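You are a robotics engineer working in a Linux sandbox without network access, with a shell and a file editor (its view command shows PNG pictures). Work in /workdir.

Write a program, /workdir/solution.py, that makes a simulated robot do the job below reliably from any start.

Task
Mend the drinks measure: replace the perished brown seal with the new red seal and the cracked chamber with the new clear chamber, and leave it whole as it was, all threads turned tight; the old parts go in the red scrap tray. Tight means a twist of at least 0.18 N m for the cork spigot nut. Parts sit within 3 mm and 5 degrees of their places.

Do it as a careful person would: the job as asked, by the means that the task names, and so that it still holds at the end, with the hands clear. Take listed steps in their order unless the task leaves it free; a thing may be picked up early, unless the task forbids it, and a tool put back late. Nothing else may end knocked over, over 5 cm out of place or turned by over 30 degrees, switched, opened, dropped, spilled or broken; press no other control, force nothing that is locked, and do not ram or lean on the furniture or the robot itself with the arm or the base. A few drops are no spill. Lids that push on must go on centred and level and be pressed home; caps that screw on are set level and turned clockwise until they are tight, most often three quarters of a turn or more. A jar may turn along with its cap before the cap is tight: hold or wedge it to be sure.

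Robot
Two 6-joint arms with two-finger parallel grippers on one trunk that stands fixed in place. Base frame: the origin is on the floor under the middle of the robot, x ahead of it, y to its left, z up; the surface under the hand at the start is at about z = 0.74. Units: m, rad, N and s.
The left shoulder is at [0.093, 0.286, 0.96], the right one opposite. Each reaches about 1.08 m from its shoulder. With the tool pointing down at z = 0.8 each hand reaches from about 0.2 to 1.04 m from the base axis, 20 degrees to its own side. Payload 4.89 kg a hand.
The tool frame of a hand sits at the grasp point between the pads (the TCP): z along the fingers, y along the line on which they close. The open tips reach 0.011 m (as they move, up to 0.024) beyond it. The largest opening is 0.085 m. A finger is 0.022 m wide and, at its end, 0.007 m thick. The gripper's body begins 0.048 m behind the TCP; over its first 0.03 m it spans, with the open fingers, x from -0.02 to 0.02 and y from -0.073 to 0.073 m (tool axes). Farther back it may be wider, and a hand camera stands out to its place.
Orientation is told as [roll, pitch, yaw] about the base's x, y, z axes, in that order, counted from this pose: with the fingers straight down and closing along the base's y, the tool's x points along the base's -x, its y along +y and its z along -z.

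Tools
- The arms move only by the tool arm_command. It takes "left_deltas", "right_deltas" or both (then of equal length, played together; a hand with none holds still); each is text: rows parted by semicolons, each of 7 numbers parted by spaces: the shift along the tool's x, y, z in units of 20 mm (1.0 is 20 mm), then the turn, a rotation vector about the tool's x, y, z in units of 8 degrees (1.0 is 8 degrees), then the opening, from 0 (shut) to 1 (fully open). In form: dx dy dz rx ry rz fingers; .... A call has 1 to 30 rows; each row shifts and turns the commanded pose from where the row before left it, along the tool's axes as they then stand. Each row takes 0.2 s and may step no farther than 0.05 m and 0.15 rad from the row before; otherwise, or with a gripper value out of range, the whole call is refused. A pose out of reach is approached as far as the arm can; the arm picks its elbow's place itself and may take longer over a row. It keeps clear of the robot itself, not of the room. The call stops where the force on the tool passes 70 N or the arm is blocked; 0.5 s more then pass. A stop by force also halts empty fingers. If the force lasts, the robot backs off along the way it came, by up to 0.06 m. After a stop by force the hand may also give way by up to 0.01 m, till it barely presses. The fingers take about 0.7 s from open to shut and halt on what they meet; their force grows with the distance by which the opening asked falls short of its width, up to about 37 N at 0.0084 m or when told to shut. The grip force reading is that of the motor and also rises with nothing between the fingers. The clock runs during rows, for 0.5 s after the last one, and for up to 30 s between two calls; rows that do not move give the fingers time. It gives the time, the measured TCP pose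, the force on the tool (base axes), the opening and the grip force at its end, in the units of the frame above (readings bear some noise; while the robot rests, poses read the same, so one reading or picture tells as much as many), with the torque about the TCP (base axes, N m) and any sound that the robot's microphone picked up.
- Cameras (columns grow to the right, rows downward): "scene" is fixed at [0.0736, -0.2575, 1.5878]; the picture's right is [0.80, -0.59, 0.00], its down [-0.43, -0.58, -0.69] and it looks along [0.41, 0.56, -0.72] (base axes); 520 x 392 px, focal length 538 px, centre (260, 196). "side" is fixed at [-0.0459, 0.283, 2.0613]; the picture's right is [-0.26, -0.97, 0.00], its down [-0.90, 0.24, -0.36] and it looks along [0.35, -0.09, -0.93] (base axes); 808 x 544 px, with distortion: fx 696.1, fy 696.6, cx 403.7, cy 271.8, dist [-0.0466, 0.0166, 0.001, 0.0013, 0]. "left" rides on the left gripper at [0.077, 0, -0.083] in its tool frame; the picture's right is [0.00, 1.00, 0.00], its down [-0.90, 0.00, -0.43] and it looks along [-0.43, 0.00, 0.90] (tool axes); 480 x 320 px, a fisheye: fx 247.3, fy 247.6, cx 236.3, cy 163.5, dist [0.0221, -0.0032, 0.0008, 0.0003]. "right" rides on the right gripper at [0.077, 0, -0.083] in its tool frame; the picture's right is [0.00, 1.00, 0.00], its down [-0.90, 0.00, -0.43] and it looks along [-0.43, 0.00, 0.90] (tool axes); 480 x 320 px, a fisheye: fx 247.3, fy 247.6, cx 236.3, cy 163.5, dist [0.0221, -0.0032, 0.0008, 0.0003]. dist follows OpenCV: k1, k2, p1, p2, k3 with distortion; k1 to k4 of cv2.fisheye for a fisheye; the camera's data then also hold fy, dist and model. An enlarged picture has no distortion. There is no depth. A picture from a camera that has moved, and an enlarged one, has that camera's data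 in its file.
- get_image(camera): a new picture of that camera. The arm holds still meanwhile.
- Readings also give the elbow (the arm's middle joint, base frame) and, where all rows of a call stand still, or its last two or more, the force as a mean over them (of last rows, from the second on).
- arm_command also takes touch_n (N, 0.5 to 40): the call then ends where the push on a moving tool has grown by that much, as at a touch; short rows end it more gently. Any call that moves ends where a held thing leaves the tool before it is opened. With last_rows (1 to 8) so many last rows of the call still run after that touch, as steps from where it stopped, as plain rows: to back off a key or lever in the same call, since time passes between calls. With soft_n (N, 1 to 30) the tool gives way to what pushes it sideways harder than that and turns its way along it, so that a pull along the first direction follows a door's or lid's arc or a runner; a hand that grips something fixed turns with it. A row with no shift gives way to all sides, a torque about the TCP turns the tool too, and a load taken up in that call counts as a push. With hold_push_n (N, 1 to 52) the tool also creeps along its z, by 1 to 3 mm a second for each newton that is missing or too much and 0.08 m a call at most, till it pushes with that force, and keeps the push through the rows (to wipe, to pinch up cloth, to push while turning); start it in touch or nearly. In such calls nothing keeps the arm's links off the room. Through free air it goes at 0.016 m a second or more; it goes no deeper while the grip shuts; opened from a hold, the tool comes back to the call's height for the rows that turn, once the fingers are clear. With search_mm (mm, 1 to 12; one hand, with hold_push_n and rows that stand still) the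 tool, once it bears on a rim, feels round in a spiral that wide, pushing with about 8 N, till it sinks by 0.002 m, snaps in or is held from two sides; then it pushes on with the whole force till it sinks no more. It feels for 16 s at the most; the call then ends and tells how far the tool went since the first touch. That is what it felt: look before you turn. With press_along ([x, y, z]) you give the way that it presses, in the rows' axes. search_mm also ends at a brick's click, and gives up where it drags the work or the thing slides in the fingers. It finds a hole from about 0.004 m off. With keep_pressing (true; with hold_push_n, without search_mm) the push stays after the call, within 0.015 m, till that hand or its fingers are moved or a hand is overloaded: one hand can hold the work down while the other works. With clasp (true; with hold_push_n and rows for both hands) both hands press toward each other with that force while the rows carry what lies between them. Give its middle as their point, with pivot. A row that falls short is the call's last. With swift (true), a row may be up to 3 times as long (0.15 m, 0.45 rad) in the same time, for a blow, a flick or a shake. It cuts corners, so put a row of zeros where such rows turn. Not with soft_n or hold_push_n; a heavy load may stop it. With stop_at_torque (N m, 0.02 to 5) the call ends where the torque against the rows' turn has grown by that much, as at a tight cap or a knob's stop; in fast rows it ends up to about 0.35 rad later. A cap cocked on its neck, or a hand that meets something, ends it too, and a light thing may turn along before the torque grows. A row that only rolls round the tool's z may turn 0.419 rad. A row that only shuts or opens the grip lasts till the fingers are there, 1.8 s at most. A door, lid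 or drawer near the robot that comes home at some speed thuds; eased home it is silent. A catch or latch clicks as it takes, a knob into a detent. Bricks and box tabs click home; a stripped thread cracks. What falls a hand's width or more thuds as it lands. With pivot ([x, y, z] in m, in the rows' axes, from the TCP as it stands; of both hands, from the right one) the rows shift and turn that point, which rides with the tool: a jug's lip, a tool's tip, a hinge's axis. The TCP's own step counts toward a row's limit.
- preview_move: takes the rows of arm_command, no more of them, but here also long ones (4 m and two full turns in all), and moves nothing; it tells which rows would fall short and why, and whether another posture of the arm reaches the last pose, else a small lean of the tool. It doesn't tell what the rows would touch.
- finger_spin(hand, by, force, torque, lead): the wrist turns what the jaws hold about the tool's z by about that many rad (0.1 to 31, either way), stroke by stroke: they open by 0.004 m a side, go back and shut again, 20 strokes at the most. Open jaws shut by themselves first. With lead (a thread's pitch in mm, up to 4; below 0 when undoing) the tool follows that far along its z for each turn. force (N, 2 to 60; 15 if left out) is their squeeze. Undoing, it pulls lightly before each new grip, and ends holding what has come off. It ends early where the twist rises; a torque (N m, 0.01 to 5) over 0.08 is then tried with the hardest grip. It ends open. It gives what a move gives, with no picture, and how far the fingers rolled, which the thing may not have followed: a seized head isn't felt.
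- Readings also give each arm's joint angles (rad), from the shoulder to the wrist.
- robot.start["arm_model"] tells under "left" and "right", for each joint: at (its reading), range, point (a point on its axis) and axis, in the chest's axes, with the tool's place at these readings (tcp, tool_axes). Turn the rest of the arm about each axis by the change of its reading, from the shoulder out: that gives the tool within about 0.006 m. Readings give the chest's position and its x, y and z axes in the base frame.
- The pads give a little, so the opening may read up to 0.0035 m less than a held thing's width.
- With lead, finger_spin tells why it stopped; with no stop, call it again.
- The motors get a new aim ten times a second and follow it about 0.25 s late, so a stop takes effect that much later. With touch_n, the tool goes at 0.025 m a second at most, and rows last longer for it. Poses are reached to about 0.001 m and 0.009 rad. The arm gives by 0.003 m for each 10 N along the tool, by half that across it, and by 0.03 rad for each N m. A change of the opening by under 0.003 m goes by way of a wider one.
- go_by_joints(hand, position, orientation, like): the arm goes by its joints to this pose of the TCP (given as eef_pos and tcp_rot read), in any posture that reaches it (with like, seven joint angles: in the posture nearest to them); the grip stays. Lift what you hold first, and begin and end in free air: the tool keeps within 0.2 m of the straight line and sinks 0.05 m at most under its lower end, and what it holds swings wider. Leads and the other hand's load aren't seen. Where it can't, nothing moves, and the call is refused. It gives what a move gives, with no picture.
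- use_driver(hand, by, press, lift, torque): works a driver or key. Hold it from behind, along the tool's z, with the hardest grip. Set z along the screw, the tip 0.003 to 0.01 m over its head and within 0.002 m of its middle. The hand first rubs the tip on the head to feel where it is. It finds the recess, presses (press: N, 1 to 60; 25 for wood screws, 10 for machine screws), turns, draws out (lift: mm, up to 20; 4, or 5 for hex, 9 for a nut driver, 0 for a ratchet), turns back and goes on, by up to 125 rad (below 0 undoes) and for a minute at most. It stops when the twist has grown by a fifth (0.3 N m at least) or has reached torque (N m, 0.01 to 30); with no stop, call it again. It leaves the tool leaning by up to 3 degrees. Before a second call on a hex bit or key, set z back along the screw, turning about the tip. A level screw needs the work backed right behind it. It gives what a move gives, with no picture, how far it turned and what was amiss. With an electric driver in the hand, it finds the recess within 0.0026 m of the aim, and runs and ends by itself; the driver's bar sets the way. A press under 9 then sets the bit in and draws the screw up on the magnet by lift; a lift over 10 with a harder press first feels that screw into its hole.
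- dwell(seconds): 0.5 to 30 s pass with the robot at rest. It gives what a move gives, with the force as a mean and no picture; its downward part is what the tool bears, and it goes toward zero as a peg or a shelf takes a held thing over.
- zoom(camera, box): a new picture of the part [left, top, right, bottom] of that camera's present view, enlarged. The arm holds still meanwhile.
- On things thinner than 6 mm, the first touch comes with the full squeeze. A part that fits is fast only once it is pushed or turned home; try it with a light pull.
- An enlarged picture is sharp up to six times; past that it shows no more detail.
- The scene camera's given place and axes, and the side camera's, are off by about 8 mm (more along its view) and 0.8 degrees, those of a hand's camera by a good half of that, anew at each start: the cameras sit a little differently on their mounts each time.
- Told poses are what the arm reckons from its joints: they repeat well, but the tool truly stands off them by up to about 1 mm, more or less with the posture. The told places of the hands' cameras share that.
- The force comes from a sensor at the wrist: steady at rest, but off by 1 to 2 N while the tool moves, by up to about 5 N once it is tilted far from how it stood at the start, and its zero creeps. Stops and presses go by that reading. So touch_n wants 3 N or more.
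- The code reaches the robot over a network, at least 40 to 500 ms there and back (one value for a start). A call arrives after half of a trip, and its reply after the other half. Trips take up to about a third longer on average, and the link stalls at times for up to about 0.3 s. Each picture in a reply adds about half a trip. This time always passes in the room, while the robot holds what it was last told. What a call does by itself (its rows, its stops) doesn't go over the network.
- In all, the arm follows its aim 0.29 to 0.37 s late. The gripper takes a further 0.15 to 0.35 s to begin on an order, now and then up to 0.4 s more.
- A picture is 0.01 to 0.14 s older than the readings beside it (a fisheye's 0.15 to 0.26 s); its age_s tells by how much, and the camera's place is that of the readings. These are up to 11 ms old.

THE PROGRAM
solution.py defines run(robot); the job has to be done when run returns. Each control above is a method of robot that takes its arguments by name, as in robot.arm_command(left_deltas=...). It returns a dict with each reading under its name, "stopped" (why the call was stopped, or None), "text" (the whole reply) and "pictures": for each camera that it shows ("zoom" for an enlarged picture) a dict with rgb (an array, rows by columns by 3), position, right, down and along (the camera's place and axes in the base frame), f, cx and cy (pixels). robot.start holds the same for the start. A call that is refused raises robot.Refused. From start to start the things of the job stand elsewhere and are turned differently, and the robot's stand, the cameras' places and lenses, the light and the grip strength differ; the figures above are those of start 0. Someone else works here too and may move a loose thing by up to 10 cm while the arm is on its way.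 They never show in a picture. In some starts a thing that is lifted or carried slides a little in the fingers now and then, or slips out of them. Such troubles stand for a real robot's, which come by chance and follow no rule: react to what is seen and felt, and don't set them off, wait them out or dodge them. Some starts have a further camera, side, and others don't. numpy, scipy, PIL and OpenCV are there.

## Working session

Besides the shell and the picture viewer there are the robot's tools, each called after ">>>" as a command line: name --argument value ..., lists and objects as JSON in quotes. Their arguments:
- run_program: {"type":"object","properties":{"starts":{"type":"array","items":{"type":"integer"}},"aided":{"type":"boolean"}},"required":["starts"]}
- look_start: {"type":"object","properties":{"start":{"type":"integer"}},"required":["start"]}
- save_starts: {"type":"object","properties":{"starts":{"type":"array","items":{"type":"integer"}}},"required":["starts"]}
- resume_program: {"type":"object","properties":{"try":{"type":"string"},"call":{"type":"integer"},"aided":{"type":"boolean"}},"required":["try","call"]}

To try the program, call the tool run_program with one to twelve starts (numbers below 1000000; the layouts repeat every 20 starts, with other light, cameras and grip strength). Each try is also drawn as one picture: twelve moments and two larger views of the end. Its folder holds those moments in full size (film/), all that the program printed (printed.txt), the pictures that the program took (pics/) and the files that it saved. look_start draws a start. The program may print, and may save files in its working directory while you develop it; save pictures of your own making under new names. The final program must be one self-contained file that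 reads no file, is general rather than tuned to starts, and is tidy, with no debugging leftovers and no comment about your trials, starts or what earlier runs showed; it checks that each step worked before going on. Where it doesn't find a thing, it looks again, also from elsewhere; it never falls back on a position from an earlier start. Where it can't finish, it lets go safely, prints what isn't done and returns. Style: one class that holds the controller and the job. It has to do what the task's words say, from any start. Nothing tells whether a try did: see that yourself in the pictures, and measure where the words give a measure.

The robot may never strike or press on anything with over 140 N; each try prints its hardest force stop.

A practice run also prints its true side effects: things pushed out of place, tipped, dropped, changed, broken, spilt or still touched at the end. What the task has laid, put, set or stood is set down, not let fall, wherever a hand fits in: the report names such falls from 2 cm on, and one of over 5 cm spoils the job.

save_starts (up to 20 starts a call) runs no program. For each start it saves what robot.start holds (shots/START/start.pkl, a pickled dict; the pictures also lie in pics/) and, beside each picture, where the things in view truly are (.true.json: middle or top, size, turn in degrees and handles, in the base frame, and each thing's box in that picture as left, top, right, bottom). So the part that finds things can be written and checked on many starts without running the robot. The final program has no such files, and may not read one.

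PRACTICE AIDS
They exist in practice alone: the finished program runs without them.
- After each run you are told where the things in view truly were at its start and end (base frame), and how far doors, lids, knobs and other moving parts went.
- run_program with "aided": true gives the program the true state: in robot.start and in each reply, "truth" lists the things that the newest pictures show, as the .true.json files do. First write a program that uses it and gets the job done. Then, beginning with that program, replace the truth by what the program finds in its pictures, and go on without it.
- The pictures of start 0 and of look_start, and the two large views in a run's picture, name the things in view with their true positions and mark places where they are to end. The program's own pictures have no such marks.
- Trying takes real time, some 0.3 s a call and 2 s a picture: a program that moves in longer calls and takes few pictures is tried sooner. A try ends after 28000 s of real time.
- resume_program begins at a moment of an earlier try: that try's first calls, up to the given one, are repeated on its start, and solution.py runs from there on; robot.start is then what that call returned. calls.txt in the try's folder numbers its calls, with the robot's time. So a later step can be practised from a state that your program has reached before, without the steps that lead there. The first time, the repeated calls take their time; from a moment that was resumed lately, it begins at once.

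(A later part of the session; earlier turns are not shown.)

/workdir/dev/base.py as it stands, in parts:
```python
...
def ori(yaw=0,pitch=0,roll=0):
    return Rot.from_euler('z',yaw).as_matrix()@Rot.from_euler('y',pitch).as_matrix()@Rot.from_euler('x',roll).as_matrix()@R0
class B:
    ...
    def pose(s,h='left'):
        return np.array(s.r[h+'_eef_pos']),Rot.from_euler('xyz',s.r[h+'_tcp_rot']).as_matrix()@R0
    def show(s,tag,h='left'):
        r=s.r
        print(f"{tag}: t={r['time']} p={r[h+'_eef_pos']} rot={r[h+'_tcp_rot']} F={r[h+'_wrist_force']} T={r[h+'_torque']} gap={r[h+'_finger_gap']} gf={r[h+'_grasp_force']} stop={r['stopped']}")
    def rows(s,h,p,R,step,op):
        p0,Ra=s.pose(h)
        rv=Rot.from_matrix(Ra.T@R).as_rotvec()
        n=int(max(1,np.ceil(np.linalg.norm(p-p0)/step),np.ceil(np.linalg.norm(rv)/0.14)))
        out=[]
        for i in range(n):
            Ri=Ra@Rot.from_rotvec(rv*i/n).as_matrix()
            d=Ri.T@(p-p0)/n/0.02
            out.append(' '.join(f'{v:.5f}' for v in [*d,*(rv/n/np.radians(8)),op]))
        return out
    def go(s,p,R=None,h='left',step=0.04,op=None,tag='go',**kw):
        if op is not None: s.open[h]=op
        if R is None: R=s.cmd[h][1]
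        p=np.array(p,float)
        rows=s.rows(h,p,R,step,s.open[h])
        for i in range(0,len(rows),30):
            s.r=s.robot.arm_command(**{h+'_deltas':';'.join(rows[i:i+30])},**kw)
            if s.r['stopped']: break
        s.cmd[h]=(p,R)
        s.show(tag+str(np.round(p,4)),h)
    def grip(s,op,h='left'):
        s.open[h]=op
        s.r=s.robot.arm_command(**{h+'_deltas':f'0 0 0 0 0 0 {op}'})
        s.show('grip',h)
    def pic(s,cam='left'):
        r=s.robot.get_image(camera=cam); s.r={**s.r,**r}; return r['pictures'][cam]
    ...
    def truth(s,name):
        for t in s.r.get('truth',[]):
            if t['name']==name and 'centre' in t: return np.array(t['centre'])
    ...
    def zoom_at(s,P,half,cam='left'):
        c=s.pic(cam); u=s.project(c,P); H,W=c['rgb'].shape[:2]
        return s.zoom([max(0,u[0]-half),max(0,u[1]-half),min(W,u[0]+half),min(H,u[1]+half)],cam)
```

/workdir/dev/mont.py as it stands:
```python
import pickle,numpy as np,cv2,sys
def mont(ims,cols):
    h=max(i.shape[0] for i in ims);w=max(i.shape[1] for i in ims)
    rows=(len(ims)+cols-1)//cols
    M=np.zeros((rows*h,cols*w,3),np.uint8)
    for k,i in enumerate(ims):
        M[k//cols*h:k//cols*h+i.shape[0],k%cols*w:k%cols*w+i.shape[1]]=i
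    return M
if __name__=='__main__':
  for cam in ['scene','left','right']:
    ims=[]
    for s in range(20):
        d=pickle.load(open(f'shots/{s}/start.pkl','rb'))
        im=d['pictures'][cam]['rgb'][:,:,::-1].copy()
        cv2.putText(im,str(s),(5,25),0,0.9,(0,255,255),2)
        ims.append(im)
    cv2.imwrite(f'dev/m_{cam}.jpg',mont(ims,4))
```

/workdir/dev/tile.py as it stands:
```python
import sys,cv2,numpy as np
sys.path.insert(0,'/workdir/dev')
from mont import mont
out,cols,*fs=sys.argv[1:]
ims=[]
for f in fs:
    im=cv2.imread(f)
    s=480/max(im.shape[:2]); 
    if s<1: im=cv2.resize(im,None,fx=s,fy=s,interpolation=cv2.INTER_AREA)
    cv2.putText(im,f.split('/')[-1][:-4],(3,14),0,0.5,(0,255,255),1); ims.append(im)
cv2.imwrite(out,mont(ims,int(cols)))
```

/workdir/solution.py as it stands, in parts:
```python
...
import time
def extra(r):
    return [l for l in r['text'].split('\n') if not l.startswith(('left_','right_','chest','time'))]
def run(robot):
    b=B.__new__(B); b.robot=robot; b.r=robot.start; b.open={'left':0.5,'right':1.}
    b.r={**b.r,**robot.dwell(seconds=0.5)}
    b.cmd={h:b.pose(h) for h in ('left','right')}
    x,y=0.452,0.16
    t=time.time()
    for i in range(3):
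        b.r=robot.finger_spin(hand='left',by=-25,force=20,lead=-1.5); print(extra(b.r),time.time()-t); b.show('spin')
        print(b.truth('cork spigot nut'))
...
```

View /workdir/dev/t.jpg

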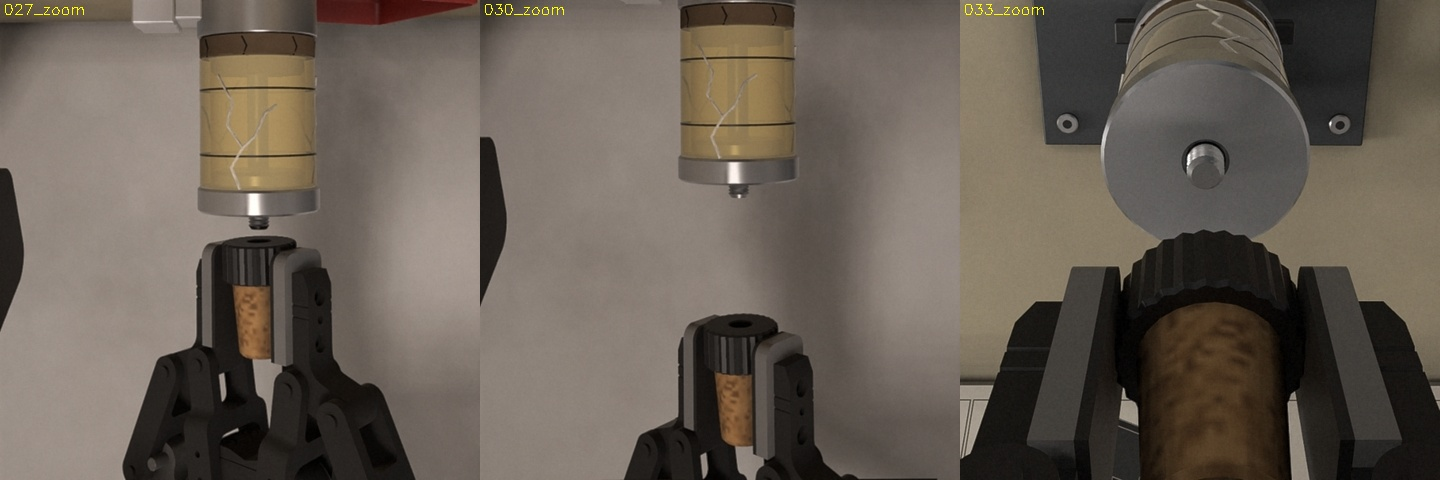

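```bash
cd /workdir; python3 - <<'E'
s=open('dev/base.py').read()
s=s.replace("p0,Ra=s.pose(h)\n        rv","p0,Ra=s.cmd[h]\n        rv")
s=s.replace("s.cmd[h]=(p,R)\n","s.cmd[h]=s.pose(h) if s.r['stopped'] else (p,R)\n")
s+='''
def extra(r):
    return [l for l in r['text'].split('\\n') if not l.startswith(('left_','right_','chest','time'))]
def resumed(robot,op):
    b=B.__new__(B); b.robot=robot; b.r=robot.start; b.open={'left':op,'right':1.}
    b.r={**b.r,**robot.dwell(seconds=0.5)}
    b.cmd={h:b.pose(h) for h in ('left','right')}
    return b
'''
open('dev/base.py','w').write(s)
E
cat runs/005_start0/calls.txt | sed -n 15,30p
cat > dev/e3.py <<'E'
def run(robot):
    b=resumed(robot,0)
    x,y=0.452,0.16
    r=robot.preview_move(left_deltas='0 0 0 0 0 0 0'); print(r['text'],r.keys())
    b.go([x,y,0.95],ori())
    b.go([0.53,0.26,0.95]); b.go([0.53,0.26,0.775]); b.go([0.53,0.26,0.755],step=0.002,touch_n=3); print(extra(b.r))
    r=robot.preview_move(left_deltas='0 0 0 0 0 0 0'); print(r['text'])
    b.grip(0.5); b.go([0.53,0.26,0.83]); b.zoom_at([0.53,0.26,0.76],50); print(b.truth('cork spigot nut'))
    b.go([0.53,0.26,0.93],op=0.8); b.go([x,y,0.93]); b.zoom_at([x,y,0.87],60)
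    b.go([x,y,0.8835],step=0.01); b.grip(0); b.zoom_at([x,y,0.87],60); b.zoom_at([x,y,0.87],50,'right')
    b.go([x,y,0.92],step=0.01); b.zoom_at([x,y,0.88],50,'right'); b.zoom_at([x,y,0.88],70)
    b.go([0.46,0.26,0.92]); b.go([0.46,0.26,0.775]); b.go([0.46,0.26,0.755],step=0.002,touch_n=3); print(extra(b.r))
    b.grip(0.8); b.go([0.46,0.26,0.82]); b.zoom_at([0.46,0.26,0.75],60); print(b.truth('chrome chamber top'))
    b.go([0.46,0.26,0.92]); b.go([x,y,0.92]);  b.zoom_at([x,y,0.85],70); b.go([x,y,0.855],step=0.01); b.grip(0)
    b.zoom_at([x,y,0.84],90)
    b.go([x,y,0.94],step=0.01); b.zoom_at([x,y,0.85],70,'right')
    b.go([0.398,0.345,0.94]); b.go([0.398,0.345,0.795]); b.go([0.398,0.345,0.775],step=0.002,touch_n=3); print(extra(b.r))
    b.grip(0.7); b.go([0.398,0.345,0.92]); b.go([x,y,0.92],op=0.8); b.zoom_at([x,y,0.84],60); b.go([x,y,0.86]); b.zoom_at([x,y,0.84],80)
    b.go([x,y,0.825],step=0.002,touch_n=3); print(extra(b.r)); b.zoom_at([x,y,0.85],70,'right')
    p=b.pose()[0]; b.go([x,y,p[2]+0.002]); b.grip(0); b.zoom_at([x,y,0.82],50,'right'); b.zoom_at([x,y,0.82],60)
    b.go([x,y,0.85],step=0.003); b.go([x,y,0.92],step=0.01); b.zoom_at([x,y,0.88],50,'right'); b.zoom_at([x,y,0.81],50,'right');b.zoom_at([x,y,0.86],80)
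    print(b.truth('perished brown seal'))
E
cat dev/base.py dev/e3.py > solution.py
```

```text
15 14.2 s zoom
16 78.8 s finger_spin
17 79.9 s dwell
18 145.6 s finger_spin
19 193.3 s finger_spin
20 193.5 s get_image
21 193.7 s zoom
22 195.7 s arm_command
23 195.8 s get_image
24 196.1 s zoom
25 200.4 s arm_command
26 200.5 s get_image
27 200.8 s zoom
28 202.1 s arm_command
29 203.3 s arm_command
30 204.6 s arm_command
```

>>> resume_program --try "005_start0" --call 25 --aided true

```text
start 0: the program ran to its end; ended at 271 s after 72 calls; force stops 0; side effects: dm seal old is still touched; picture: runs/006_start0/film.png
truly, at the start (base frame, m): new red seal middle [0.527, 0.005, 0.747], turned -154.0 degrees; new clear chamber middle [0.378, 0.145, 0.764], turned -112.0 degrees; chrome chamber top middle [0.452, 0.16, 0.863], turned -90.0 degrees; cork spigot nut middle [0.452, 0.16, 0.891], turned -90.0 degrees; perished brown seal middle [0.452, 0.16, 0.813], turned -90.0 degrees; cracked chamber middle [0.452, 0.16, 0.838], turned -90.0 degrees; red scrap tray top [0.398, 0.372, 0.744], turned -115.0 degrees; red scrap tray middle [0.398, 0.372, 0.752], turned -115.0 degrees; black thumb nut middle [0.402, -0.1, 0.747], turned -90.0 degrees; yellow cup peg middle [0.302, -0.113, 0.774], turned -90.0 degrees
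truly, at the end (base frame, m): new red seal middle [0.527, 0.005, 0.747], turned -154.0 degrees; new clear chamber middle [0.378, 0.145, 0.764], turned -112.0 degrees; chrome chamber top middle [0.46, 0.26, 0.747], turned -90.0 degrees; cork spigot nut middle [0.53, 0.261, 0.76], turned -93.0 degrees; perished brown seal middle [0.451, 0.16, 0.902], turned -90.0 degrees; cracked chamber middle [0.397, 0.345, 0.768], turned -90.0 degrees; red scrap tray top [0.398, 0.372, 0.744], turned -115.0 degrees; black thumb nut middle [0.402, -0.1, 0.747], turned -90.0 degrees; black thumb nut middle [0.402, -0.152, 0.747], turned -90.0 degrees; yellow cup peg middle [0.302, -0.113, 0.774], turned -90.0 degrees; blue trolley deck middle [0.507, -0.18, 0.752], turned -93.0 degrees; yellow cup peg middle [0.302, -0.145, 0.774], turned -90.0 degrees; black thumb nut middle [0.402, -0.204, 0.747], turned -90.0 degrees; small wooden peg block middle [0.302, -0.145, 0.747], turned -90.0 degrees; yellow cup peg middle [0.302, -0.177, 0.774], turned -90.0 degrees; black thumb nut middle [0.402, -0.256, 0.747], turned -90.0 degrees
-0.6, -0.5] T=[0.1, -0.02, 0.02] gap=0.0442 gf=35.9 stop=None
go[0.398 0.345 0.795]: t=246.6 p=[0.3974, 0.3449, 0.7951] rot=[0.004, -0.003, -0.002] F=[0.5, -0.1, -0.3] T=[0.0, 0.07, 0.02] gap=0.0442 gf=36.6 stop=None
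go[0.398 0.345 0.775]: t=248.7 p=[0.3976, 0.3449, 0.7853] rot=[0.004, -0.003, 0.0] F=[0.2, 0.2, 0.2] T=[-0.02, -0.01, 0.02] gap=0.0442 gf=36.2 stop=stopped in row 7 (left hand): the force on the tool changed by as much as was asked; the commanded pose now lies on the row's line, as far along as the tool got
["left joints allow a turn about the tool's z of: [2.793, -3.142]", "stopped in row 7 (left hand): the force on the tool changed by as much as was asked; the commanded pose now lies on the row's line, as far along as the tool got"]
grip: t=250.2 p=[0.3976, 0.3449, 0.7853] rot=[0.004, -0.003, 0.0] F=[-0.3, 0.4, 0.0] T=[-0.05, -0.03, 0.03] gap=0.0595 gf=0.0 stop=None
go[0.398 0.345 0.92 ]: t=251.8 p=[0.3981, 0.3452, 0.9204] rot=[0.004, -0.003, 0.0] F=[0.0, -0.4, 0.1] T=[0.06, 0.01, 0.0] gap=0.0595 gf=0.1 stop=None
go[0.452 0.16  0.92 ]: t=253.6 p=[0.4523, 0.1604, 0.9204] rot=[0.009, -0.004, 0.0] F=[0.2, -0.2, 0.2] T=[0.01, 0.03, 0.01] gap=0.0675 gf=0.0 stop=None
go[0.452 0.16  0.86 ]: t=255.4 p=[0.4526, 0.1605, 0.8603] rot=[0.005, -0.004, 0.0] F=[0.1, 0.2, -0.1] T=[-0.04, 0.0, 0.01] gap=0.0675 gf=0.0 stop=None
go[0.452 0.16  0.825]: t=260.4 p=[0.4527, 0.1606, 0.8286] rot=[0.004, -0.004, 0.0] F=[0.1, 0.5, 0.4] T=[-0.06, 0.02, 0.02] gap=0.0675 gf=0.1 stop=stopped in row 18 (left hand): the force on the tool changed by as much as was asked; the commanded pose now lies on the row's line, as far along as the tool got
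["left joints allow a turn about the tool's z of: [3.316, -2.618]", "stopped in row 18 (left hand): the force on the tool changed by as much as was asked; the commanded pose now lies on the row's line, as far along as the tool got"]
go[0.452  0.16   0.8306]: t=261.9 p=[0.4522, 0.1597, 0.8308] rot=[0.004, -0.006, 0.0] F=[0.2, -0.1, 0.0] T=[0.03, 0.03, 0.02] gap=0.0675 gf=0.0 stop=None
grip: t=264.1 p=[0.4521, 0.1597, 0.8309] rot=[0.004, -0.006, 0.0] F=[-0.1, 0.0, 0.0] T=[0.0, -0.01, 0.0] gap=0.0442 gf=36.5 stop=None
go[0.452 0.16  0.85 ]: t=267.3 p=[0.452, 0.1598, 0.8501] rot=[0.004, -0.006, 0.0] F=[0.0, -0.3, -0.4] T=[0.04, 0.02, -0.01] gap=0.0442 gf=36.8 stop=None
go[0.452 0.16  0.92 ]: t=269.7 p=[0.4518, 0.16, 0.9198] rot=[0.004, -0.006, 0.0] F=[0.1, -0.1, -0.5] T=[0.02, 0.01, -0.01] gap=0.0442 gf=36.7 stop=None
[0.451 0.16  0.902]
```

```bash
cd /workdir; d=$(ls -d runs/* | tail -1); cat $d/printed.txt | cut -c1-220;  python3 dev/tile.py dev/t.jpg 4 $(ls $d/pics/*zoom.png | tail -16)
```

```text
every row is in reach dict_keys(['stopped', 'text', 'every row is in reach', 'truth', 'pictures'])
go[0.452 0.16  0.95 ]: t=202.8 p=[0.4529, 0.1604, 0.9501] rot=[0.003, -0.003, -0.002] F=[0.4, -0.1, -0.5] T=[0.01, 0.05, 0.01] gap=0.0282 gf=36.6 stop=None
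go[0.53 0.26 0.95]: t=204.4 p=[0.53, 0.261, 0.9501] rot=[0.003, -0.002, -0.002] F=[0.1, -0.3, -0.3] T=[0.05, 0.0, 0.01] gap=0.0282 gf=37.0 stop=None
go[0.53  0.26  0.775]: t=206.2 p=[0.5302, 0.2605, 0.7755] rot=[0.003, -0.003, -0.002] F=[0.2, 0.0, -0.4] T=[-0.01, 0.02, 0.02] gap=0.0282 gf=36.6 stop=None
go[0.53  0.26  0.755]: t=208.6 p=[0.5307, 0.2609, 0.765] rot=[0.003, -0.003, -0.002] F=[0.3, -0.3, 0.7] T=[0.03, 0.01, 0.02] gap=0.0282 gf=36.8 stop=stopped in row 8 (left hand): the force on the tool changed by as much 
["left joints allow a turn about the tool's z of: [2.967, -2.967]", "stopped in row 8 (left hand): the force on the tool changed by as much as was asked; the commanded pose now lies on the row's line, as far along as the
every row is in reach
grip: t=210.2 p=[0.5307, 0.261, 0.765] rot=[0.003, -0.003, -0.002] F=[0.2, -0.4, 0.3] T=[0.06, 0.04, 0.01] gap=0.0429 gf=0.1 stop=None
go[0.53 0.26 0.83]: t=211.4 p=[0.5295, 0.2597, 0.8292] rot=[0.003, -0.003, -0.002] F=[0.1, -0.1, -0.5] T=[0.01, 0.0, 0.01] gap=0.0429 gf=0.1 stop=None
[0.53  0.261 0.76 ]
go[0.53 0.26 0.93]: t=213.3 p=[0.5297, 0.2598, 0.9297] rot=[0.003, -0.003, -0.002] F=[0.1, 0.2, -0.6] T=[-0.05, 0.01, 0.01] gap=0.0678 gf=0.1 stop=None
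go[0.452 0.16  0.93 ]: t=215.0 p=[0.4522, 0.16, 0.9298] rot=[0.005, -0.005, 0.0] F=[0.5, 0.0, -0.1] T=[0.0, 0.07, 0.02] gap=0.0675 gf=0.0 stop=None
go[0.452  0.16   0.8835]: t=217.3 p=[0.4523, 0.1599, 0.8837] rot=[0.003, -0.003, -0.002] F=[0.2, -0.1, 0.0] T=[0.0, 0.02, 0.0] gap=0.0675 gf=0.1 stop=None
grip: t=219.7 p=[0.4523, 0.1599, 0.8838] rot=[0.005, -0.003, -0.002] F=[-0.1, -0.3, 2.6] T=[0.08, 0.05, 0.02] gap=0.0461 gf=36.5 stop=None
go[0.452 0.16  0.92 ]: t=222.2 p=[0.4519, 0.1599, 0.9195] rot=[0.003, -0.003, -0.002] F=[0.0, -0.1, -0.7] T=[0.0, 0.0, 0.02] gap=0.0461 gf=36.4 stop=None
go[0.46 0.26 0.92]: t=224.6 p=[0.4597, 0.2596, 0.9195] rot=[0.003, -0.003, 0.0] F=[0.2, -0.5, -0.9] T=[0.07, 0.0, 0.03] gap=0.0461 gf=36.3 stop=None
go[0.46  0.26  0.775]: t=226.3 p=[0.4597, 0.2598, 0.7749] rot=[0.003, -0.003, -0.002] F=[0.3, 0.2, -0.2] T=[-0.02, 0.05, 0.03] gap=0.0461 gf=37.1 stop=None
go[0.46  0.26  0.755]: t=228.2 p=[0.4599, 0.2597, 0.7678] rot=[0.003, -0.003, 0.0] F=[0.3, 0.0, 0.2] T=[-0.01, 0.04, 0.03] gap=0.0461 gf=36.8 stop=stopped in row 6 (left hand): the force on the tool changed by as much as
["left joints allow a turn about the tool's z of: [2.967, -2.967]", "stopped in row 6 (left hand): the force on the tool changed by as much as was asked; the commanded pose now lies on the row's line, as far along as the
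grip: t=229.8 p=[0.4599, 0.2597, 0.7678] rot=[0.003, -0.003, -0.002] F=[0.2, -0.1, 0.2] T=[0.01, 0.03, 0.03] gap=0.0678 gf=0.0 stop=None
go[0.46 0.26 0.82]: t=231.1 p=[0.4594, 0.2599, 0.8195] rot=[0.003, -0.003, 0.0] F=[0.0, -0.1, -0.4] T=[0.02, 0.01, -0.03] gap=0.0678 gf=0.0 stop=None
[0.46  0.26  0.747]
go[0.46 0.26 0.92]: t=233.0 p=[0.46, 0.2603, 0.92] rot=[0.003, -0.003, 0.0] F=[0.0, -0.2, -0.4] T=[0.03, 0.0, 0.01] gap=0.0678 gf=0.1 stop=None
go[0.452 0.16  0.92 ]: t=234.4 p=[0.4516, 0.1603, 0.92] rot=[0.007, -0.003, 0.0] F=[-0.1, 0.2, 0.0] T=[-0.04, 0.0, -0.01] gap=0.0678 gf=0.0 stop=None
go[0.452 0.16  0.855]: t=237.1 p=[0.4521, 0.1601, 0.8549] rot=[0.004, -0.003, -0.002] F=[0.1, -0.1, -0.1] T=[0.01, 0.01, 0.02] gap=0.0678 gf=0.0 stop=None
grip: t=239.5 p=[0.4521, 0.1601, 0.8551] rot=[0.004, -0.003, 0.0] F=[-0.1, -0.1, -0.3] T=[0.01, -0.02, 0.02] gap=0.0442 gf=36.6 stop=None
go[0.452 0.16  0.94 ]: t=242.6 p=[0.452, 0.1602, 0.9389] rot=[0.004, -0.003, 0.0] F=[0.2, -0.2, -0.3] T=[0.01, 0.02, -0.01] gap=0.0442 gf=36.2 stop=None
go[0.398 0.345 0.94 ]: t=244.9 p=[0.3977, 0.3448, 0.9393] rot=[0.002, -0.003, 0.0] F=[0.0, -0.6, -0.5] T=[0.1, -0.02, 0.02] gap=0.0442 gf=35.9 stop=None
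go[0.398 0.345 0.795]: t=246.6 p=[0.3974, 0.3449, 0.7951] rot=[0.004, -0.003, -0.002] F=[0.5, -0.1, -0.3] T=[0.0, 0.07, 0.02] gap=0.0442 gf=36.6 stop=None
go[0.398 0.345 0.775]: t=248.7 p=[0.3976, 0.3449, 0.7853] rot=[0.004, -0.003, 0.0] F=[0.2, 0.2, 0.2] T=[-0.02, -0.01, 0.02] gap=0.0442 gf=36.2 stop=stopped in row 7 (left hand): the force on the tool changed by as much a
["left joints allow a turn about the tool's z of: [2.793, -3.142]", "stopped in row 7 (left hand): the force on the tool changed by as much as was asked; the commanded pose now lies on the row's line, as far along as the
grip: t=250.2 p=[0.3976, 0.3449, 0.7853] rot=[0.004, -0.003, 0.0] F=[-0.3, 0.4, 0.0] T=[-0.05, -0.03, 0.03] gap=0.0595 gf=0.0 stop=None
go[0.398 0.345 0.92 ]: t=251.8 p=[0.3981, 0.3452, 0.9204] rot=[0.004, -0.003, 0.0] F=[0.0, -0.4, 0.1] T=[0.06, 0.01, 0.0] gap=0.0595 gf=0.1 stop=None
go[0.452 0.16  0.92 ]: t=253.6 p=[0.4523, 0.1604, 0.9204] rot=[0.009, -0.004, 0.0] F=[0.2, -0.2, 0.2] T=[0.01, 0.03, 0.01] gap=0.0675 gf=0.0 stop=None
go[0.452 0.16  0.86 ]: t=255.4 p=[0.4526, 0.1605, 0.8603] rot=[0.005, -0.004, 0.0] F=[0.1, 0.2, -0.1] T=[-0.04, 0.0, 0.01] gap=0.0675 gf=0.0 stop=None
go[0.452 0.16  0.825]: t=260.4 p=[0.4527, 0.1606, 0.8286] rot=[0.004, -0.004, 0.0] F=[0.1, 0.5, 0.4] T=[-0.06, 0.02, 0.02] gap=0.0675 gf=0.1 stop=stopped in row 18 (left hand): the force on the tool changed by as much as
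["left joints allow a turn about the tool's z of: [3.316, -2.618]", "stopped in row 18 (left hand): the force on the tool changed by as much as was asked; the commanded pose now lies on the row's line, as far along as th
go[0.452  0.16   0.8306]: t=261.9 p=[0.4522, 0.1597, 0.8308] rot=[0.004, -0.006, 0.0] F=[0.2, -0.1, 0.0] T=[0.03, 0.03, 0.02] gap=0.0675 gf=0.0 stop=None
grip: t=264.1 p=[0.4521, 0.1597, 0.8309] rot=[0.004, -0.006, 0.0] F=[-0.1, 0.0, 0.0] T=[0.0, -0.01, 0.0] gap=0.0442 gf=36.5 stop=None
go[0.452 0.16  0.85 ]: t=267.3 p=[0.452, 0.1598, 0.8501] rot=[0.004, -0.006, 0.0] F=[0.0, -0.3, -0.4] T=[0.04, 0.02, -0.01] gap=0.0442 gf=36.8 stop=None
go[0.452 0.16  0.92 ]: t=269.7 p=[0.4518, 0.16, 0.9198] rot=[0.004, -0.006, 0.0] F=[0.1, -0.1, -0.5] T=[0.02, 0.01, -0.01] gap=0.0442 gf=36.7 stop=None
[0.451 0.16  0.902]
```

View /workdir/dev/t.jpg

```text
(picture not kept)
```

```bash
cd /workdir; tail -2 runs/006_start0/calls.txt; python3 - <<'E'
s=open('dev/base.py').read()
s=s.replace("""print(f"{tag}: t={r['time']} p={r[h+'_eef_pos']} rot={r[h+'_tcp_rot']} F={r[h+'_wrist_force']} T={r[h+'_torque']} gap={r[h+'_finger_gap']} gf={r[h+'_grasp_force']} stop={r['stopped']}")""",
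"""print(f"{tag[:12]}: t={r['time']} p={r[h+'_eef_pos']} r={r[h+'_tcp_rot']} F={r[h+'_wrist_force']} Tz={r[h+'_torque'][2]} gap={r[h+'_finger_gap']} {(r['stopped'] or '')[:70]}".replace(', ',','))""")
s=s.replace("b.show(tag+str(np.round(p,4)),h)","b.show(tag,h)").replace("s.show(tag+str(np.round(p,4)),h)","s.show(tag,h)")
open('dev/base.py','w').write(s)
E
cat > dev/e4.py <<'E'
def tr(b,n):
    for t in b.r['truth']:
        if t['name']==n and 'centre' in t: print('   ',n,t['centre'],t['yaw'],t['tilt'],t['foot_top_z'])
def spin(b,ang,lead,step=0.4,op=None,**kw):
    if op is not None: b.open['left']=op
    n=int(np.ceil(abs(ang)/step))
    row=f"0 0 {ang/n/2/np.pi*lead/0.02:.5f} 0 0 {ang/n/np.radians(8):.5f} {b.open['left']}"
    b.r=b.robot.arm_command(left_deltas=';'.join([row]*n),**kw)
    p,R=b.cmd['left']; b.cmd['left']=(p+R[:,2]*ang/2/np.pi*lead,R@Rot.from_rotvec([0,0,ang]).as_matrix())
    if b.r['stopped']: b.cmd['left']=b.pose()
    b.show('spin')
def run(robot):
    b=resumed(robot,0)
    x,y=0.452,0.16
    b.go([0.41,0.405,0.92],ori()); b.go([0.41,0.405,0.775]); b.go([0.41,0.405,0.76],step=0.002,touch_n=3); b.grip(0.62); b.go([0.41,0.405,0.92]); b.pic()
    b.go([0.452,-0.15,1.1],ori(np.pi/2),h='right')
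    S=[0.527,0.005]
    b.go([*S,0.92],op=0.8); b.zoom_at([*S,0.75],40); b.go([*S,0.80]); b.zoom_at([*S,0.75],60); b.go([*S,0.7635],step=0.01); b.grip(0); b.go([*S,0.92]); b.zoom_at([*S,0.90],70); tr(b,'new red seal')
    b.go([x,y,0.92]); b.go([x,y,0.906]); b.zoom_at([x,y,0.88],80); b.go([x,y,0.825],step=0.005,touch_n=4); tr(b,'new red seal')
    b.grip(0.7); tr(b,'new red seal'); b.go([x,y,0.92]); b.zoom_at([x,y,0.84],60)
    C=[0.378,0.145]
    b.go([*C,0.92],op=0.8); b.zoom_at([*C,0.76],40); b.go([*C,0.83]); b.zoom_at([*C,0.76],60);  b.go([*C,0.78],step=0.01); b.grip(0); b.go([*C,0.935]); b.zoom_at([*C,0.92],90)
    b.go([x,y,0.935]); b.go([x,y,0.865],step=0.015); b.zoom_at([x,y,0.85],90); b.go([x,y,0.848],step=0.002,touch_n=4); tr(b,'new clear chamber'); b.grip(0.7); b.go([x,y,0.92]); b.zoom_at([x,y,0.84],60)
    T=[0.46,0.26]
    b.go([*T,0.92],op=0.8); b.go([*T,0.80]); b.go([*T,0.768],step=0.01); b.grip(0); b.go([*T,0.92]); b.go([x,y,0.92]); b.go([x,y,0.91]); b.go([x,y,0.878],step=0.002,touch_n=4); tr(b,'chrome chamber top'); b.grip(0.7); b.go([x,y,0.93]); b.zoom_at([x,y,0.86],60)
    N=[0.53,0.2605]
    b.go([*N,0.93],op=0.6); b.go([*N,0.80]); b.go([*N,0.7645],step=0.01); b.grip(0); b.go([*N,0.92]); b.go([x,y,0.92],ori(2.7)); b.go([x,y,0.908]); b.go([x,y,0.895],step=0.002,touch_n=3); tr(b,'cork spigot nut')
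    for i in range(8):
        spin(b,5.4,0.00125,stop_at_torque=0.1); tr(b,'cork spigot nut')
        if b.r['stopped']: break
        b.grip(0.45); spin(b,-5.4,0); tr(b,'cork spigot nut'); b.grip(0)
    print(b.r['text'])
E
cat dev/base.py dev/e4.py > solution.py
```

```text
96 270.8 s get_image
97 271.0 s zoom
```

>>> resume_program --try "006_start0" --call 97 --aided true

```text
start 0: the program ran to its end; ended at 418 s after 89 calls; force stops 0; side effects: dm nut is still touched; picture: runs/007_start0/film.png
truly, at the start (base frame, m): new red seal middle [0.527, 0.005, 0.747], turned -154.0 degrees; new clear chamber middle [0.378, 0.145, 0.764], turned -112.0 degrees; chrome chamber top middle [0.452, 0.16, 0.863], turned -90.0 degrees; cork spigot nut middle [0.452, 0.16, 0.891], turned -90.0 degrees; perished brown seal middle [0.452, 0.16, 0.813], turned -90.0 degrees; cracked chamber middle [0.452, 0.16, 0.838], turned -90.0 degrees; red scrap tray top [0.398, 0.372, 0.744], turned -115.0 degrees; red scrap tray middle [0.398, 0.372, 0.752], turned -115.0 degrees; black thumb nut middle [0.402, -0.1, 0.747], turned -90.0 degrees; yellow cup peg middle [0.302, -0.113, 0.774], turned -90.0 degrees
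truly, at the end (base frame, m): new red seal middle [0.519, -0.01, 0.747], turned -166.0 degrees; new clear chamber middle [0.452, 0.161, 0.83], turned -112.0 degrees; chrome chamber top middle [0.452, 0.16, 0.856], turned -90.0 degrees; cork spigot nut middle [0.452, 0.16, 0.891], turned 19.0 degrees; perished brown seal middle [0.41, 0.403, 0.751], turned -77.0 degrees; cracked chamber middle [0.397, 0.343, 0.768], turned -90.0 degrees; red scrap tray top [0.399, 0.373, 0.744], turned -115.0 degrees; red scrap tray middle [0.399, 0.373, 0.752], turned -115.0 degrees; measure leaflet middle [0.72, 0.107, 0.873], turned -90.0 degrees; black thumb nut middle [0.402, -0.1, 0.747], turned -90.0 degrees; yellow cup peg middle [0.302, -0.113, 0.774], turned -90.0 degrees; black thumb nut middle [0.402, -0.152, 0.747], turned -90.0 degrees; yellow cup peg middle [0.302, -0.145, 0.774], turned -90.0 degrees; blue trolley deck middle [0.507, -0.18, 0.752], turned -93.0 degrees; yellow cup peg middle [0.302, -0.177, 0.774], turned -90.0 degrees; black thumb nut middle [0.402, -0.204, 0.747], turned -90.0 degrees
0.874, 0.915]
grip: t=386.0 p=[0.4513,0.1591,0.8979] r=[0.0,0.0,-2.705] F=[0.0,-0.1,0.1] Tz=0.02 gap=0.0384 
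spin: t=389.6 p=[0.451,0.1601,0.898] r=[0.0,0.002,2.698] F=[0.2,0.0,-0.3] Tz=-0.01 gap=0.0384 
    cork spigot nut [0.452, 0.16, 0.895] -148.0 0 [0.874, 0.915]
grip: t=391.3 p=[0.4509,0.1601,0.8982] r=[0.0,0.002,2.7] F=[0.1,0.0,-0.1] Tz=-0.01 gap=0.0282 
spin: t=396.1 p=[0.4513,0.159,0.897] r=[0.0,-0.003,-2.696] F=[0.3,-3.3,2.5] Tz=0.03 gap=0.0282 
    cork spigot nut [0.452, 0.16, 0.894] -97.0 0 [0.873, 0.914]
grip: t=398.0 p=[0.4513,0.1589,0.897] r=[0.0,-0.003,-2.702] F=[0.0,0.1,-0.4] Tz=0.0 gap=0.0387 
spin: t=401.6 p=[0.4512,0.16,0.896] r=[0.0,0.002,2.704] F=[0.0,-0.2,0.2] Tz=0.0 gap=0.0387 
    cork spigot nut [0.452, 0.16, 0.894] -97.0 0 [0.873, 0.914]
grip: t=403.3 p=[0.4511,0.1598,0.8962] r=[0.0,0.002,2.704] F=[0.1,-0.8,0.5] Tz=0.03 gap=0.0272 
spin: t=407.0 p=[0.4514,0.1592,0.8952] r=[0.0,-0.002,-2.702] F=[1.2,-4.0,0.0] Tz=0.03 gap=0.0272 
    cork spigot nut [0.452, 0.16, 0.892] -48.0 0 [0.872, 0.913]
grip: t=408.8 p=[0.4514,0.1591,0.8952] r=[-0.002,-0.002,-2.705] F=[0.1,-0.3,0.0] Tz=0.0 gap=0.0381 
spin: t=412.6 p=[0.4511,0.1601,0.8953] r=[-0.002,0.005,2.7] F=[0.2,0.0,0.1] Tz=-0.01 gap=0.0381 
    cork spigot nut [0.452, 0.16, 0.892] -48.0 0 [0.872, 0.913]
grip: t=414.2 p=[0.4511,0.16,0.8954] r=[-0.004,0.005,2.7] F=[0.2,0.1,0.2] Tz=-0.02 gap=0.0275 
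spin: t=418.4 p=[0.4518,0.1594,0.894] r=[0.005,0.0,-2.51] F=[2.5,1.5,0.3] Tz=-0.14 gap=0.0272 stopped in row 14 (left hand): the torque grew by the amount asked; th
    cork spigot nut [0.452, 0.16, 0.891] 19.0 0 [0.871, 0.912]
time: 418.4
left_eef_pos: [0.4518, 0.1594, 0.894]
left_tcp_rot: [0.005, 0.0, -2.51]
left_wrist_force: [2.5, 1.5, 0.3]
left_torque: [0.02, -0.11, -0.14]
left_finger_gap: 0.0272
left_grasp_force: 37.1
left_joint angles: [0.297, 0.106, 0.0, 2.145, 2.257, 1.567, -2.213]
left_elbow: [0.1008, 0.4001, 1.383]
right_eef_pos: [0.4519, -0.15, 1.1007]
right_tcp_rot: [-0.003, 0.002, 1.567]
right_wrist_force: [-1.4, -0.7, 0.3]
right_torque: [0.08, -0.2, 0.01]
right_finger_gap: 0.0851
right_grasp_force: 0.0
right_joint angles: [0.319, -0.08, 0.0, 1.756, 1.679, 1.574, -1.248]
right_elbow: [0.026, -0.424, 1.3839]
left joints allow a turn about the tool's z of: [0.873, -5.236]
chest position: [-0.0001, 0.0, 0.9602]
chest axes: [[1.0, 0.0, 0.0], [0.0, 1.0, 0.0], [0.0, 0.0, 1.0]]
stopped in row 14 (left hand): the torque grew by the amount asked; the commanded pose is now the measured one
```

```bash
cd /workdir; d=$(ls -d runs/* | tail -1); cat $d/printed.txt | cut -c1-180 | grep -v "^go.*F=\[-\?0\..,-\?0\..,-\?0\..\] Tz=-\?0.0. gap=0.0... $" | head -70;  python3 dev/tile.py dev/t.jpg 4 $(ls $d/pics/*zoom.png | tail -11)
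```

```text
go: t=276.4 p=[0.4087,0.4044,0.7842] r=[0.021,-0.002,0.0] F=[-4.5,-2.2,27.2] Tz=0.07 gap=0.0442 
go: t=277.6 p=[0.4086,0.4042,0.785] r=[0.007,0.0,0.0] F=[-0.2,-3.0,5.3] Tz=0.0 gap=0.0442 stopped in row 3 (left hand): the force on the tool changed by as much
grip: t=279.9 p=[0.4085,0.4042,0.785] r=[0.009,0.0,-0.002] F=[0.4,-0.2,-0.2] Tz=0.01 gap=0.0528 
go: t=284.2 p=[0.4515,-0.1502,1.1009] r=[-0.005,0.0,1.567] F=[-0.4,-0.2,0.0] Tz=0.0 gap=0.0851 
grip: t=293.5 p=[0.5271,0.005,0.7685] r=[-0.011,0.004,-0.002] F=[-1.8,1.4,7.5] Tz=-0.01 gap=0.0397 
go: t=295.1 p=[0.5283,0.0062,0.9219] r=[-0.005,0.003,-0.002] F=[0.1,0.1,-0.7] Tz=0.0 gap=0.0397 
    new red seal [0.527, 0.005, 0.902] -155.0 3 [0.893, 0.91]
go: t=296.7 p=[0.5192,0.0261,0.9216] r=[-0.003,0.005,-0.002] F=[0.6,-1.4,-0.6] Tz=0.01 gap=0.0 stopped in row 3 (left hand): the held thing left the tool; the comman
go: t=298.5 p=[0.4524,0.1576,0.9066] r=[-0.007,0.005,-0.002] F=[0.3,-0.2,0.1] Tz=0.01 gap=0.0 
go: t=300.4 p=[0.453,0.1573,0.9009] r=[-0.003,0.005,-0.002] F=[0.1,-0.3,1.6] Tz=0.01 gap=0.0 stopped in row 3 (left hand): the force on the tool changed by as much
    new red seal [0.519, -0.01, 0.747] -166.0 0 [0.74, 0.754]
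grip: t=302.0 p=[0.4528,0.1574,0.9008] r=[-0.005,0.005,-0.002] F=[-0.2,-0.1,0.6] Tz=0.02 gap=0.0595 
    new red seal [0.519, -0.01, 0.747] -166.0 0 [0.74, 0.754]
go: t=303.0 p=[0.4517,0.1604,0.92] r=[-0.005,0.005,-0.002] F=[-0.1,-0.1,-0.3] Tz=0.0 gap=0.0595 
grip: t=311.4 p=[0.3777,0.1445,0.7805] r=[-0.006,0.005,-0.002] F=[0.5,0.1,0.1] Tz=0.01 gap=0.0442 
go: t=313.0 p=[0.3774,0.1447,0.9345] r=[-0.006,0.005,-0.002] F=[-0.1,0.0,-0.5] Tz=0.0 gap=0.0442 
    new clear chamber [0.452, 0.161, 0.831] -112.0 0 [0.807, 0.855]
grip: t=321.3 p=[0.4517,0.1606,0.8475] r=[-0.006,0.005,-0.002] F=[0.2,0.2,0.2] Tz=0.03 gap=0.0595 
grip: t=329.9 p=[0.4596,0.2594,0.7677] r=[-0.006,0.007,-0.002] F=[-0.1,0.3,0.3] Tz=0.02 gap=0.0461 
    chrome chamber top [0.452, 0.16, 0.857] -90.0 0 [0.85, 0.865]
grip: t=339.8 p=[0.4514,0.1599,0.8774] r=[-0.005,0.005,-0.002] F=[0.5,0.3,0.1] Tz=0.01 gap=0.0602 
go: t=341.0 p=[0.4512,0.16,0.9291] r=[-0.005,0.005,-0.002] F=[0.4,-0.1,-0.1] Tz=0.0 gap=0.0602 
go: t=343.1 p=[0.5292,0.2605,0.9295] r=[-0.007,0.009,-0.002] F=[-0.2,-0.2,0.2] Tz=0.0 gap=0.0509 
grip: t=348.1 p=[0.5294,0.26,0.7639] r=[-0.005,0.007,-0.002] F=[-0.2,0.1,0.2] Tz=0.01 gap=0.0282 
go: t=357.4 p=[0.4519,0.1596,0.902] r=[0.002,0.007,2.698] F=[2.2,-2.3,-0.4] Tz=0.03 gap=0.0282 stopped in row 6 (left hand): the force on the tool changed by as much
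    cork spigot nut [0.452, 0.16, 0.898] 60.0 0 [0.877, 0.918]
spin: t=361.1 p=[0.4521,0.1595,0.9008] r=[0.0,0.001,-2.696] F=[3.5,-2.1,-0.4] Tz=0.02 gap=0.0282 
    cork spigot nut [0.452, 0.16, 0.897] 111.0 0 [0.876, 0.917]
grip: t=362.9 p=[0.4521,0.1595,0.9008] r=[0.0,0.002,-2.7] F=[0.0,0.2,0.3] Tz=0.0 gap=0.0387 
spin: t=366.6 p=[0.4513,0.1599,0.9006] r=[-0.001,0.003,2.698] F=[0.1,-0.1,-0.2] Tz=0.01 gap=0.0387 
    cork spigot nut [0.452, 0.16, 0.897] 111.0 0 [0.876, 0.917]
grip: t=368.2 p=[0.4513,0.1598,0.9006] r=[-0.001,0.003,2.7] F=[-0.1,-0.3,0.0] Tz=-0.01 gap=0.0272 
spin: t=372.7 p=[0.4513,0.1592,0.8995] r=[0.0,-0.004,-2.698] F=[0.6,-3.4,2.7] Tz=0.03 gap=0.0272 
    cork spigot nut [0.452, 0.16, 0.896] 162.0 0 [0.875, 0.916]
grip: t=375.3 p=[0.4513,0.1592,0.8995] r=[0.0,-0.004,-2.703] F=[0.3,-0.1,0.2] Tz=0.01 gap=0.0381 
spin: t=378.9 p=[0.4511,0.1598,0.8991] r=[0.0,0.007,2.698] F=[0.3,-0.3,0.0] Tz=0.0 gap=0.0381 
    cork spigot nut [0.452, 0.16, 0.896] 161.0 0 [0.875, 0.916]
grip: t=380.4 p=[0.4512,0.16,0.8992] r=[-0.002,0.005,2.7] F=[0.3,0.5,0.3] Tz=0.01 gap=0.0275 
spin: t=384.1 p=[0.4513,0.1591,0.8979] r=[0.0,0.0,-2.704] F=[3.3,-2.0,0.1] Tz=0.05 gap=0.0275 
    cork spigot nut [0.452, 0.16, 0.895] -148.0 0 [0.874, 0.915]
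grip: t=386.0 p=[0.4513,0.1591,0.8979] r=[0.0,0.0,-2.705] F=[0.0,-0.1,0.1] Tz=0.02 gap=0.0384 
spin: t=389.6 p=[0.451,0.1601,0.898] r=[0.0,0.002,2.698] F=[0.2,0.0,-0.3] Tz=-0.01 gap=0.0384 
    cork spigot nut [0.452, 0.16, 0.895] -148.0 0 [0.874, 0.915]
grip: t=391.3 p=[0.4509,0.1601,0.8982] r=[0.0,0.002,2.7] F=[0.1,0.0,-0.1] Tz=-0.01 gap=0.0282 
spin: t=396.1 p=[0.4513,0.159,0.897] r=[0.0,-0.003,-2.696] F=[0.3,-3.3,2.5] Tz=0.03 gap=0.0282 
    cork spigot nut [0.452, 0.16, 0.894] -97.0 0 [0.873, 0.914]
grip: t=398.0 p=[0.4513,0.1589,0.897] r=[0.0,-0.003,-2.702] F=[0.0,0.1,-0.4] Tz=0.0 gap=0.0387 
spin: t=401.6 p=[0.4512,0.16,0.896] r=[0.0,0.002,2.704] F=[0.0,-0.2,0.2] Tz=0.0 gap=0.0387 
    cork spigot nut [0.452, 0.16, 0.894] -97.0 0 [0.873, 0.914]
grip: t=403.3 p=[0.4511,0.1598,0.8962] r=[0.0,0.002,2.704] F=[0.1,-0.8,0.5] Tz=0.03 gap=0.0272 
spin: t=407.0 p=[0.4514,0.1592,0.8952] r=[0.0,-0.002,-2.702] F=[1.2,-4.0,0.0] Tz=0.03 gap=0.0272 
    cork spigot nut [0.452, 0.16, 0.892] -48.0 0 [0.872, 0.913]
grip: t=408.8 p=[0.4514,0.1591,0.8952] r=[-0.002,-0.002,-2.705] F=[0.1,-0.3,0.0] Tz=0.0 gap=0.0381 
spin: t=412.6 p=[0.4511,0.1601,0.8953] r=[-0.002,0.005,2.7] F=[0.2,0.0,0.1] Tz=-0.01 gap=0.0381 
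    cork spigot nut [0.452, 0.16, 0.892] -48.0 0 [0.872, 0.913]
grip: t=414.2 p=[0.4511,0.16,0.8954] r=[-0.004,0.005,2.7] F=[0.2,0.1,0.2] Tz=-0.02 gap=0.0275 
spin: t=418.4 p=[0.4518,0.1594,0.894] r=[0.005,0.0,-2.51] F=[2.5,1.5,0.3] Tz=-0.14 gap=0.0272 stopped in row 14 (left hand): the torque grew by the amount asked; th
    cork spigot nut [0.452, 0.16, 0.891] 19.0 0 [0.871, 0.912]
time: 418.4
left_eef_pos: [0.4518, 0.1594, 0.894]
left_tcp_rot: [0.005, 0.0, -2.51]
left_wrist_force: [2.5, 1.5, 0.3]
left_torque: [0.02, -0.11, -0.14]
left_finger_gap: 0.0272
left_grasp_force: 37.1
left_joint angles: [0.297, 0.106, 0.0, 2.145, 2.257, 1.567, -2.213]
left_elbow: [0.1008, 0.4001, 1.383]
right_eef_pos: [0.4519, -0.15, 1.1007]
right_tcp_rot: [-0.003, 0.002, 1.567]
right_wrist_force: [-1.4, -0.7, 0.3]
```

```bash
cd /workdir; d=runs/007_start0; sed -n 7,14p $d/printed.txt | cut -c1-150; ls $d/pics/*zoom.png | tail -12;  python3 dev/tile.py dev/t.jpg 4 $(ls $d/pics/*zoom.png | tail -11 | sed -n '1,3p;6,9p;11p')
```

```text
go: t=287.3 p=[0.5279,0.0057,0.9223] r=[0.002,0.003,0.0] F=[0.0,0.0,0.0] Tz=0.01 gap=0.0678 
go: t=289.2 p=[0.5281,0.0051,0.8022] r=[-0.002,0.003,0.0] F=[0.2,0.1,0.0] Tz=0.02 gap=0.0675 
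go: t=291.4 p=[0.5274,0.0044,0.7659] r=[-0.002,0.003,0.0] F=[0.2,-0.3,0.0] Tz=0.02 gap=0.0678 
grip: t=293.5 p=[0.5271,0.005,0.7685] r=[-0.011,0.004,-0.002] F=[-1.8,1.4,7.5] Tz=-0.01 gap=0.0397 
go: t=295.1 p=[0.5283,0.0062,0.9219] r=[-0.005,0.003,-0.002] F=[0.1,0.1,-0.7] Tz=0.0 gap=0.0397 
    new red seal [0.527, 0.005, 0.902] -155.0 3 [0.893, 0.91]
go: t=296.7 p=[0.5192,0.0261,0.9216] r=[-0.003,0.005,-0.002] F=[0.6,-1.4,-0.6] Tz=0.01 gap=0.0 stopped in row 3 (left hand): the held thing left the t
go: t=298.5 p=[0.4524,0.1576,0.9066] r=[-0.007,0.005,-0.002] F=[0.3,-0.2,0.1] Tz=0.01 gap=0.0 
runs/007_start0/pics/112_zoom.png
runs/007_start0/pics/124_zoom.png
runs/007_start0/pics/128_zoom.png
runs/007_start0/pics/133_zoom.png
runs/007_start0/pics/137_zoom.png
runs/007_start0/pics/142_zoom.png
runs/007_start0/pics/146_zoom.png
runs/007_start0/pics/149_zoom.png
runs/007_start0/pics/154_zoom.png
runs/007_start0/pics/158_zoom.png
runs/007_start0/pics/164_zoom.png
runs/007_start0/pics/177_zoom.png
```

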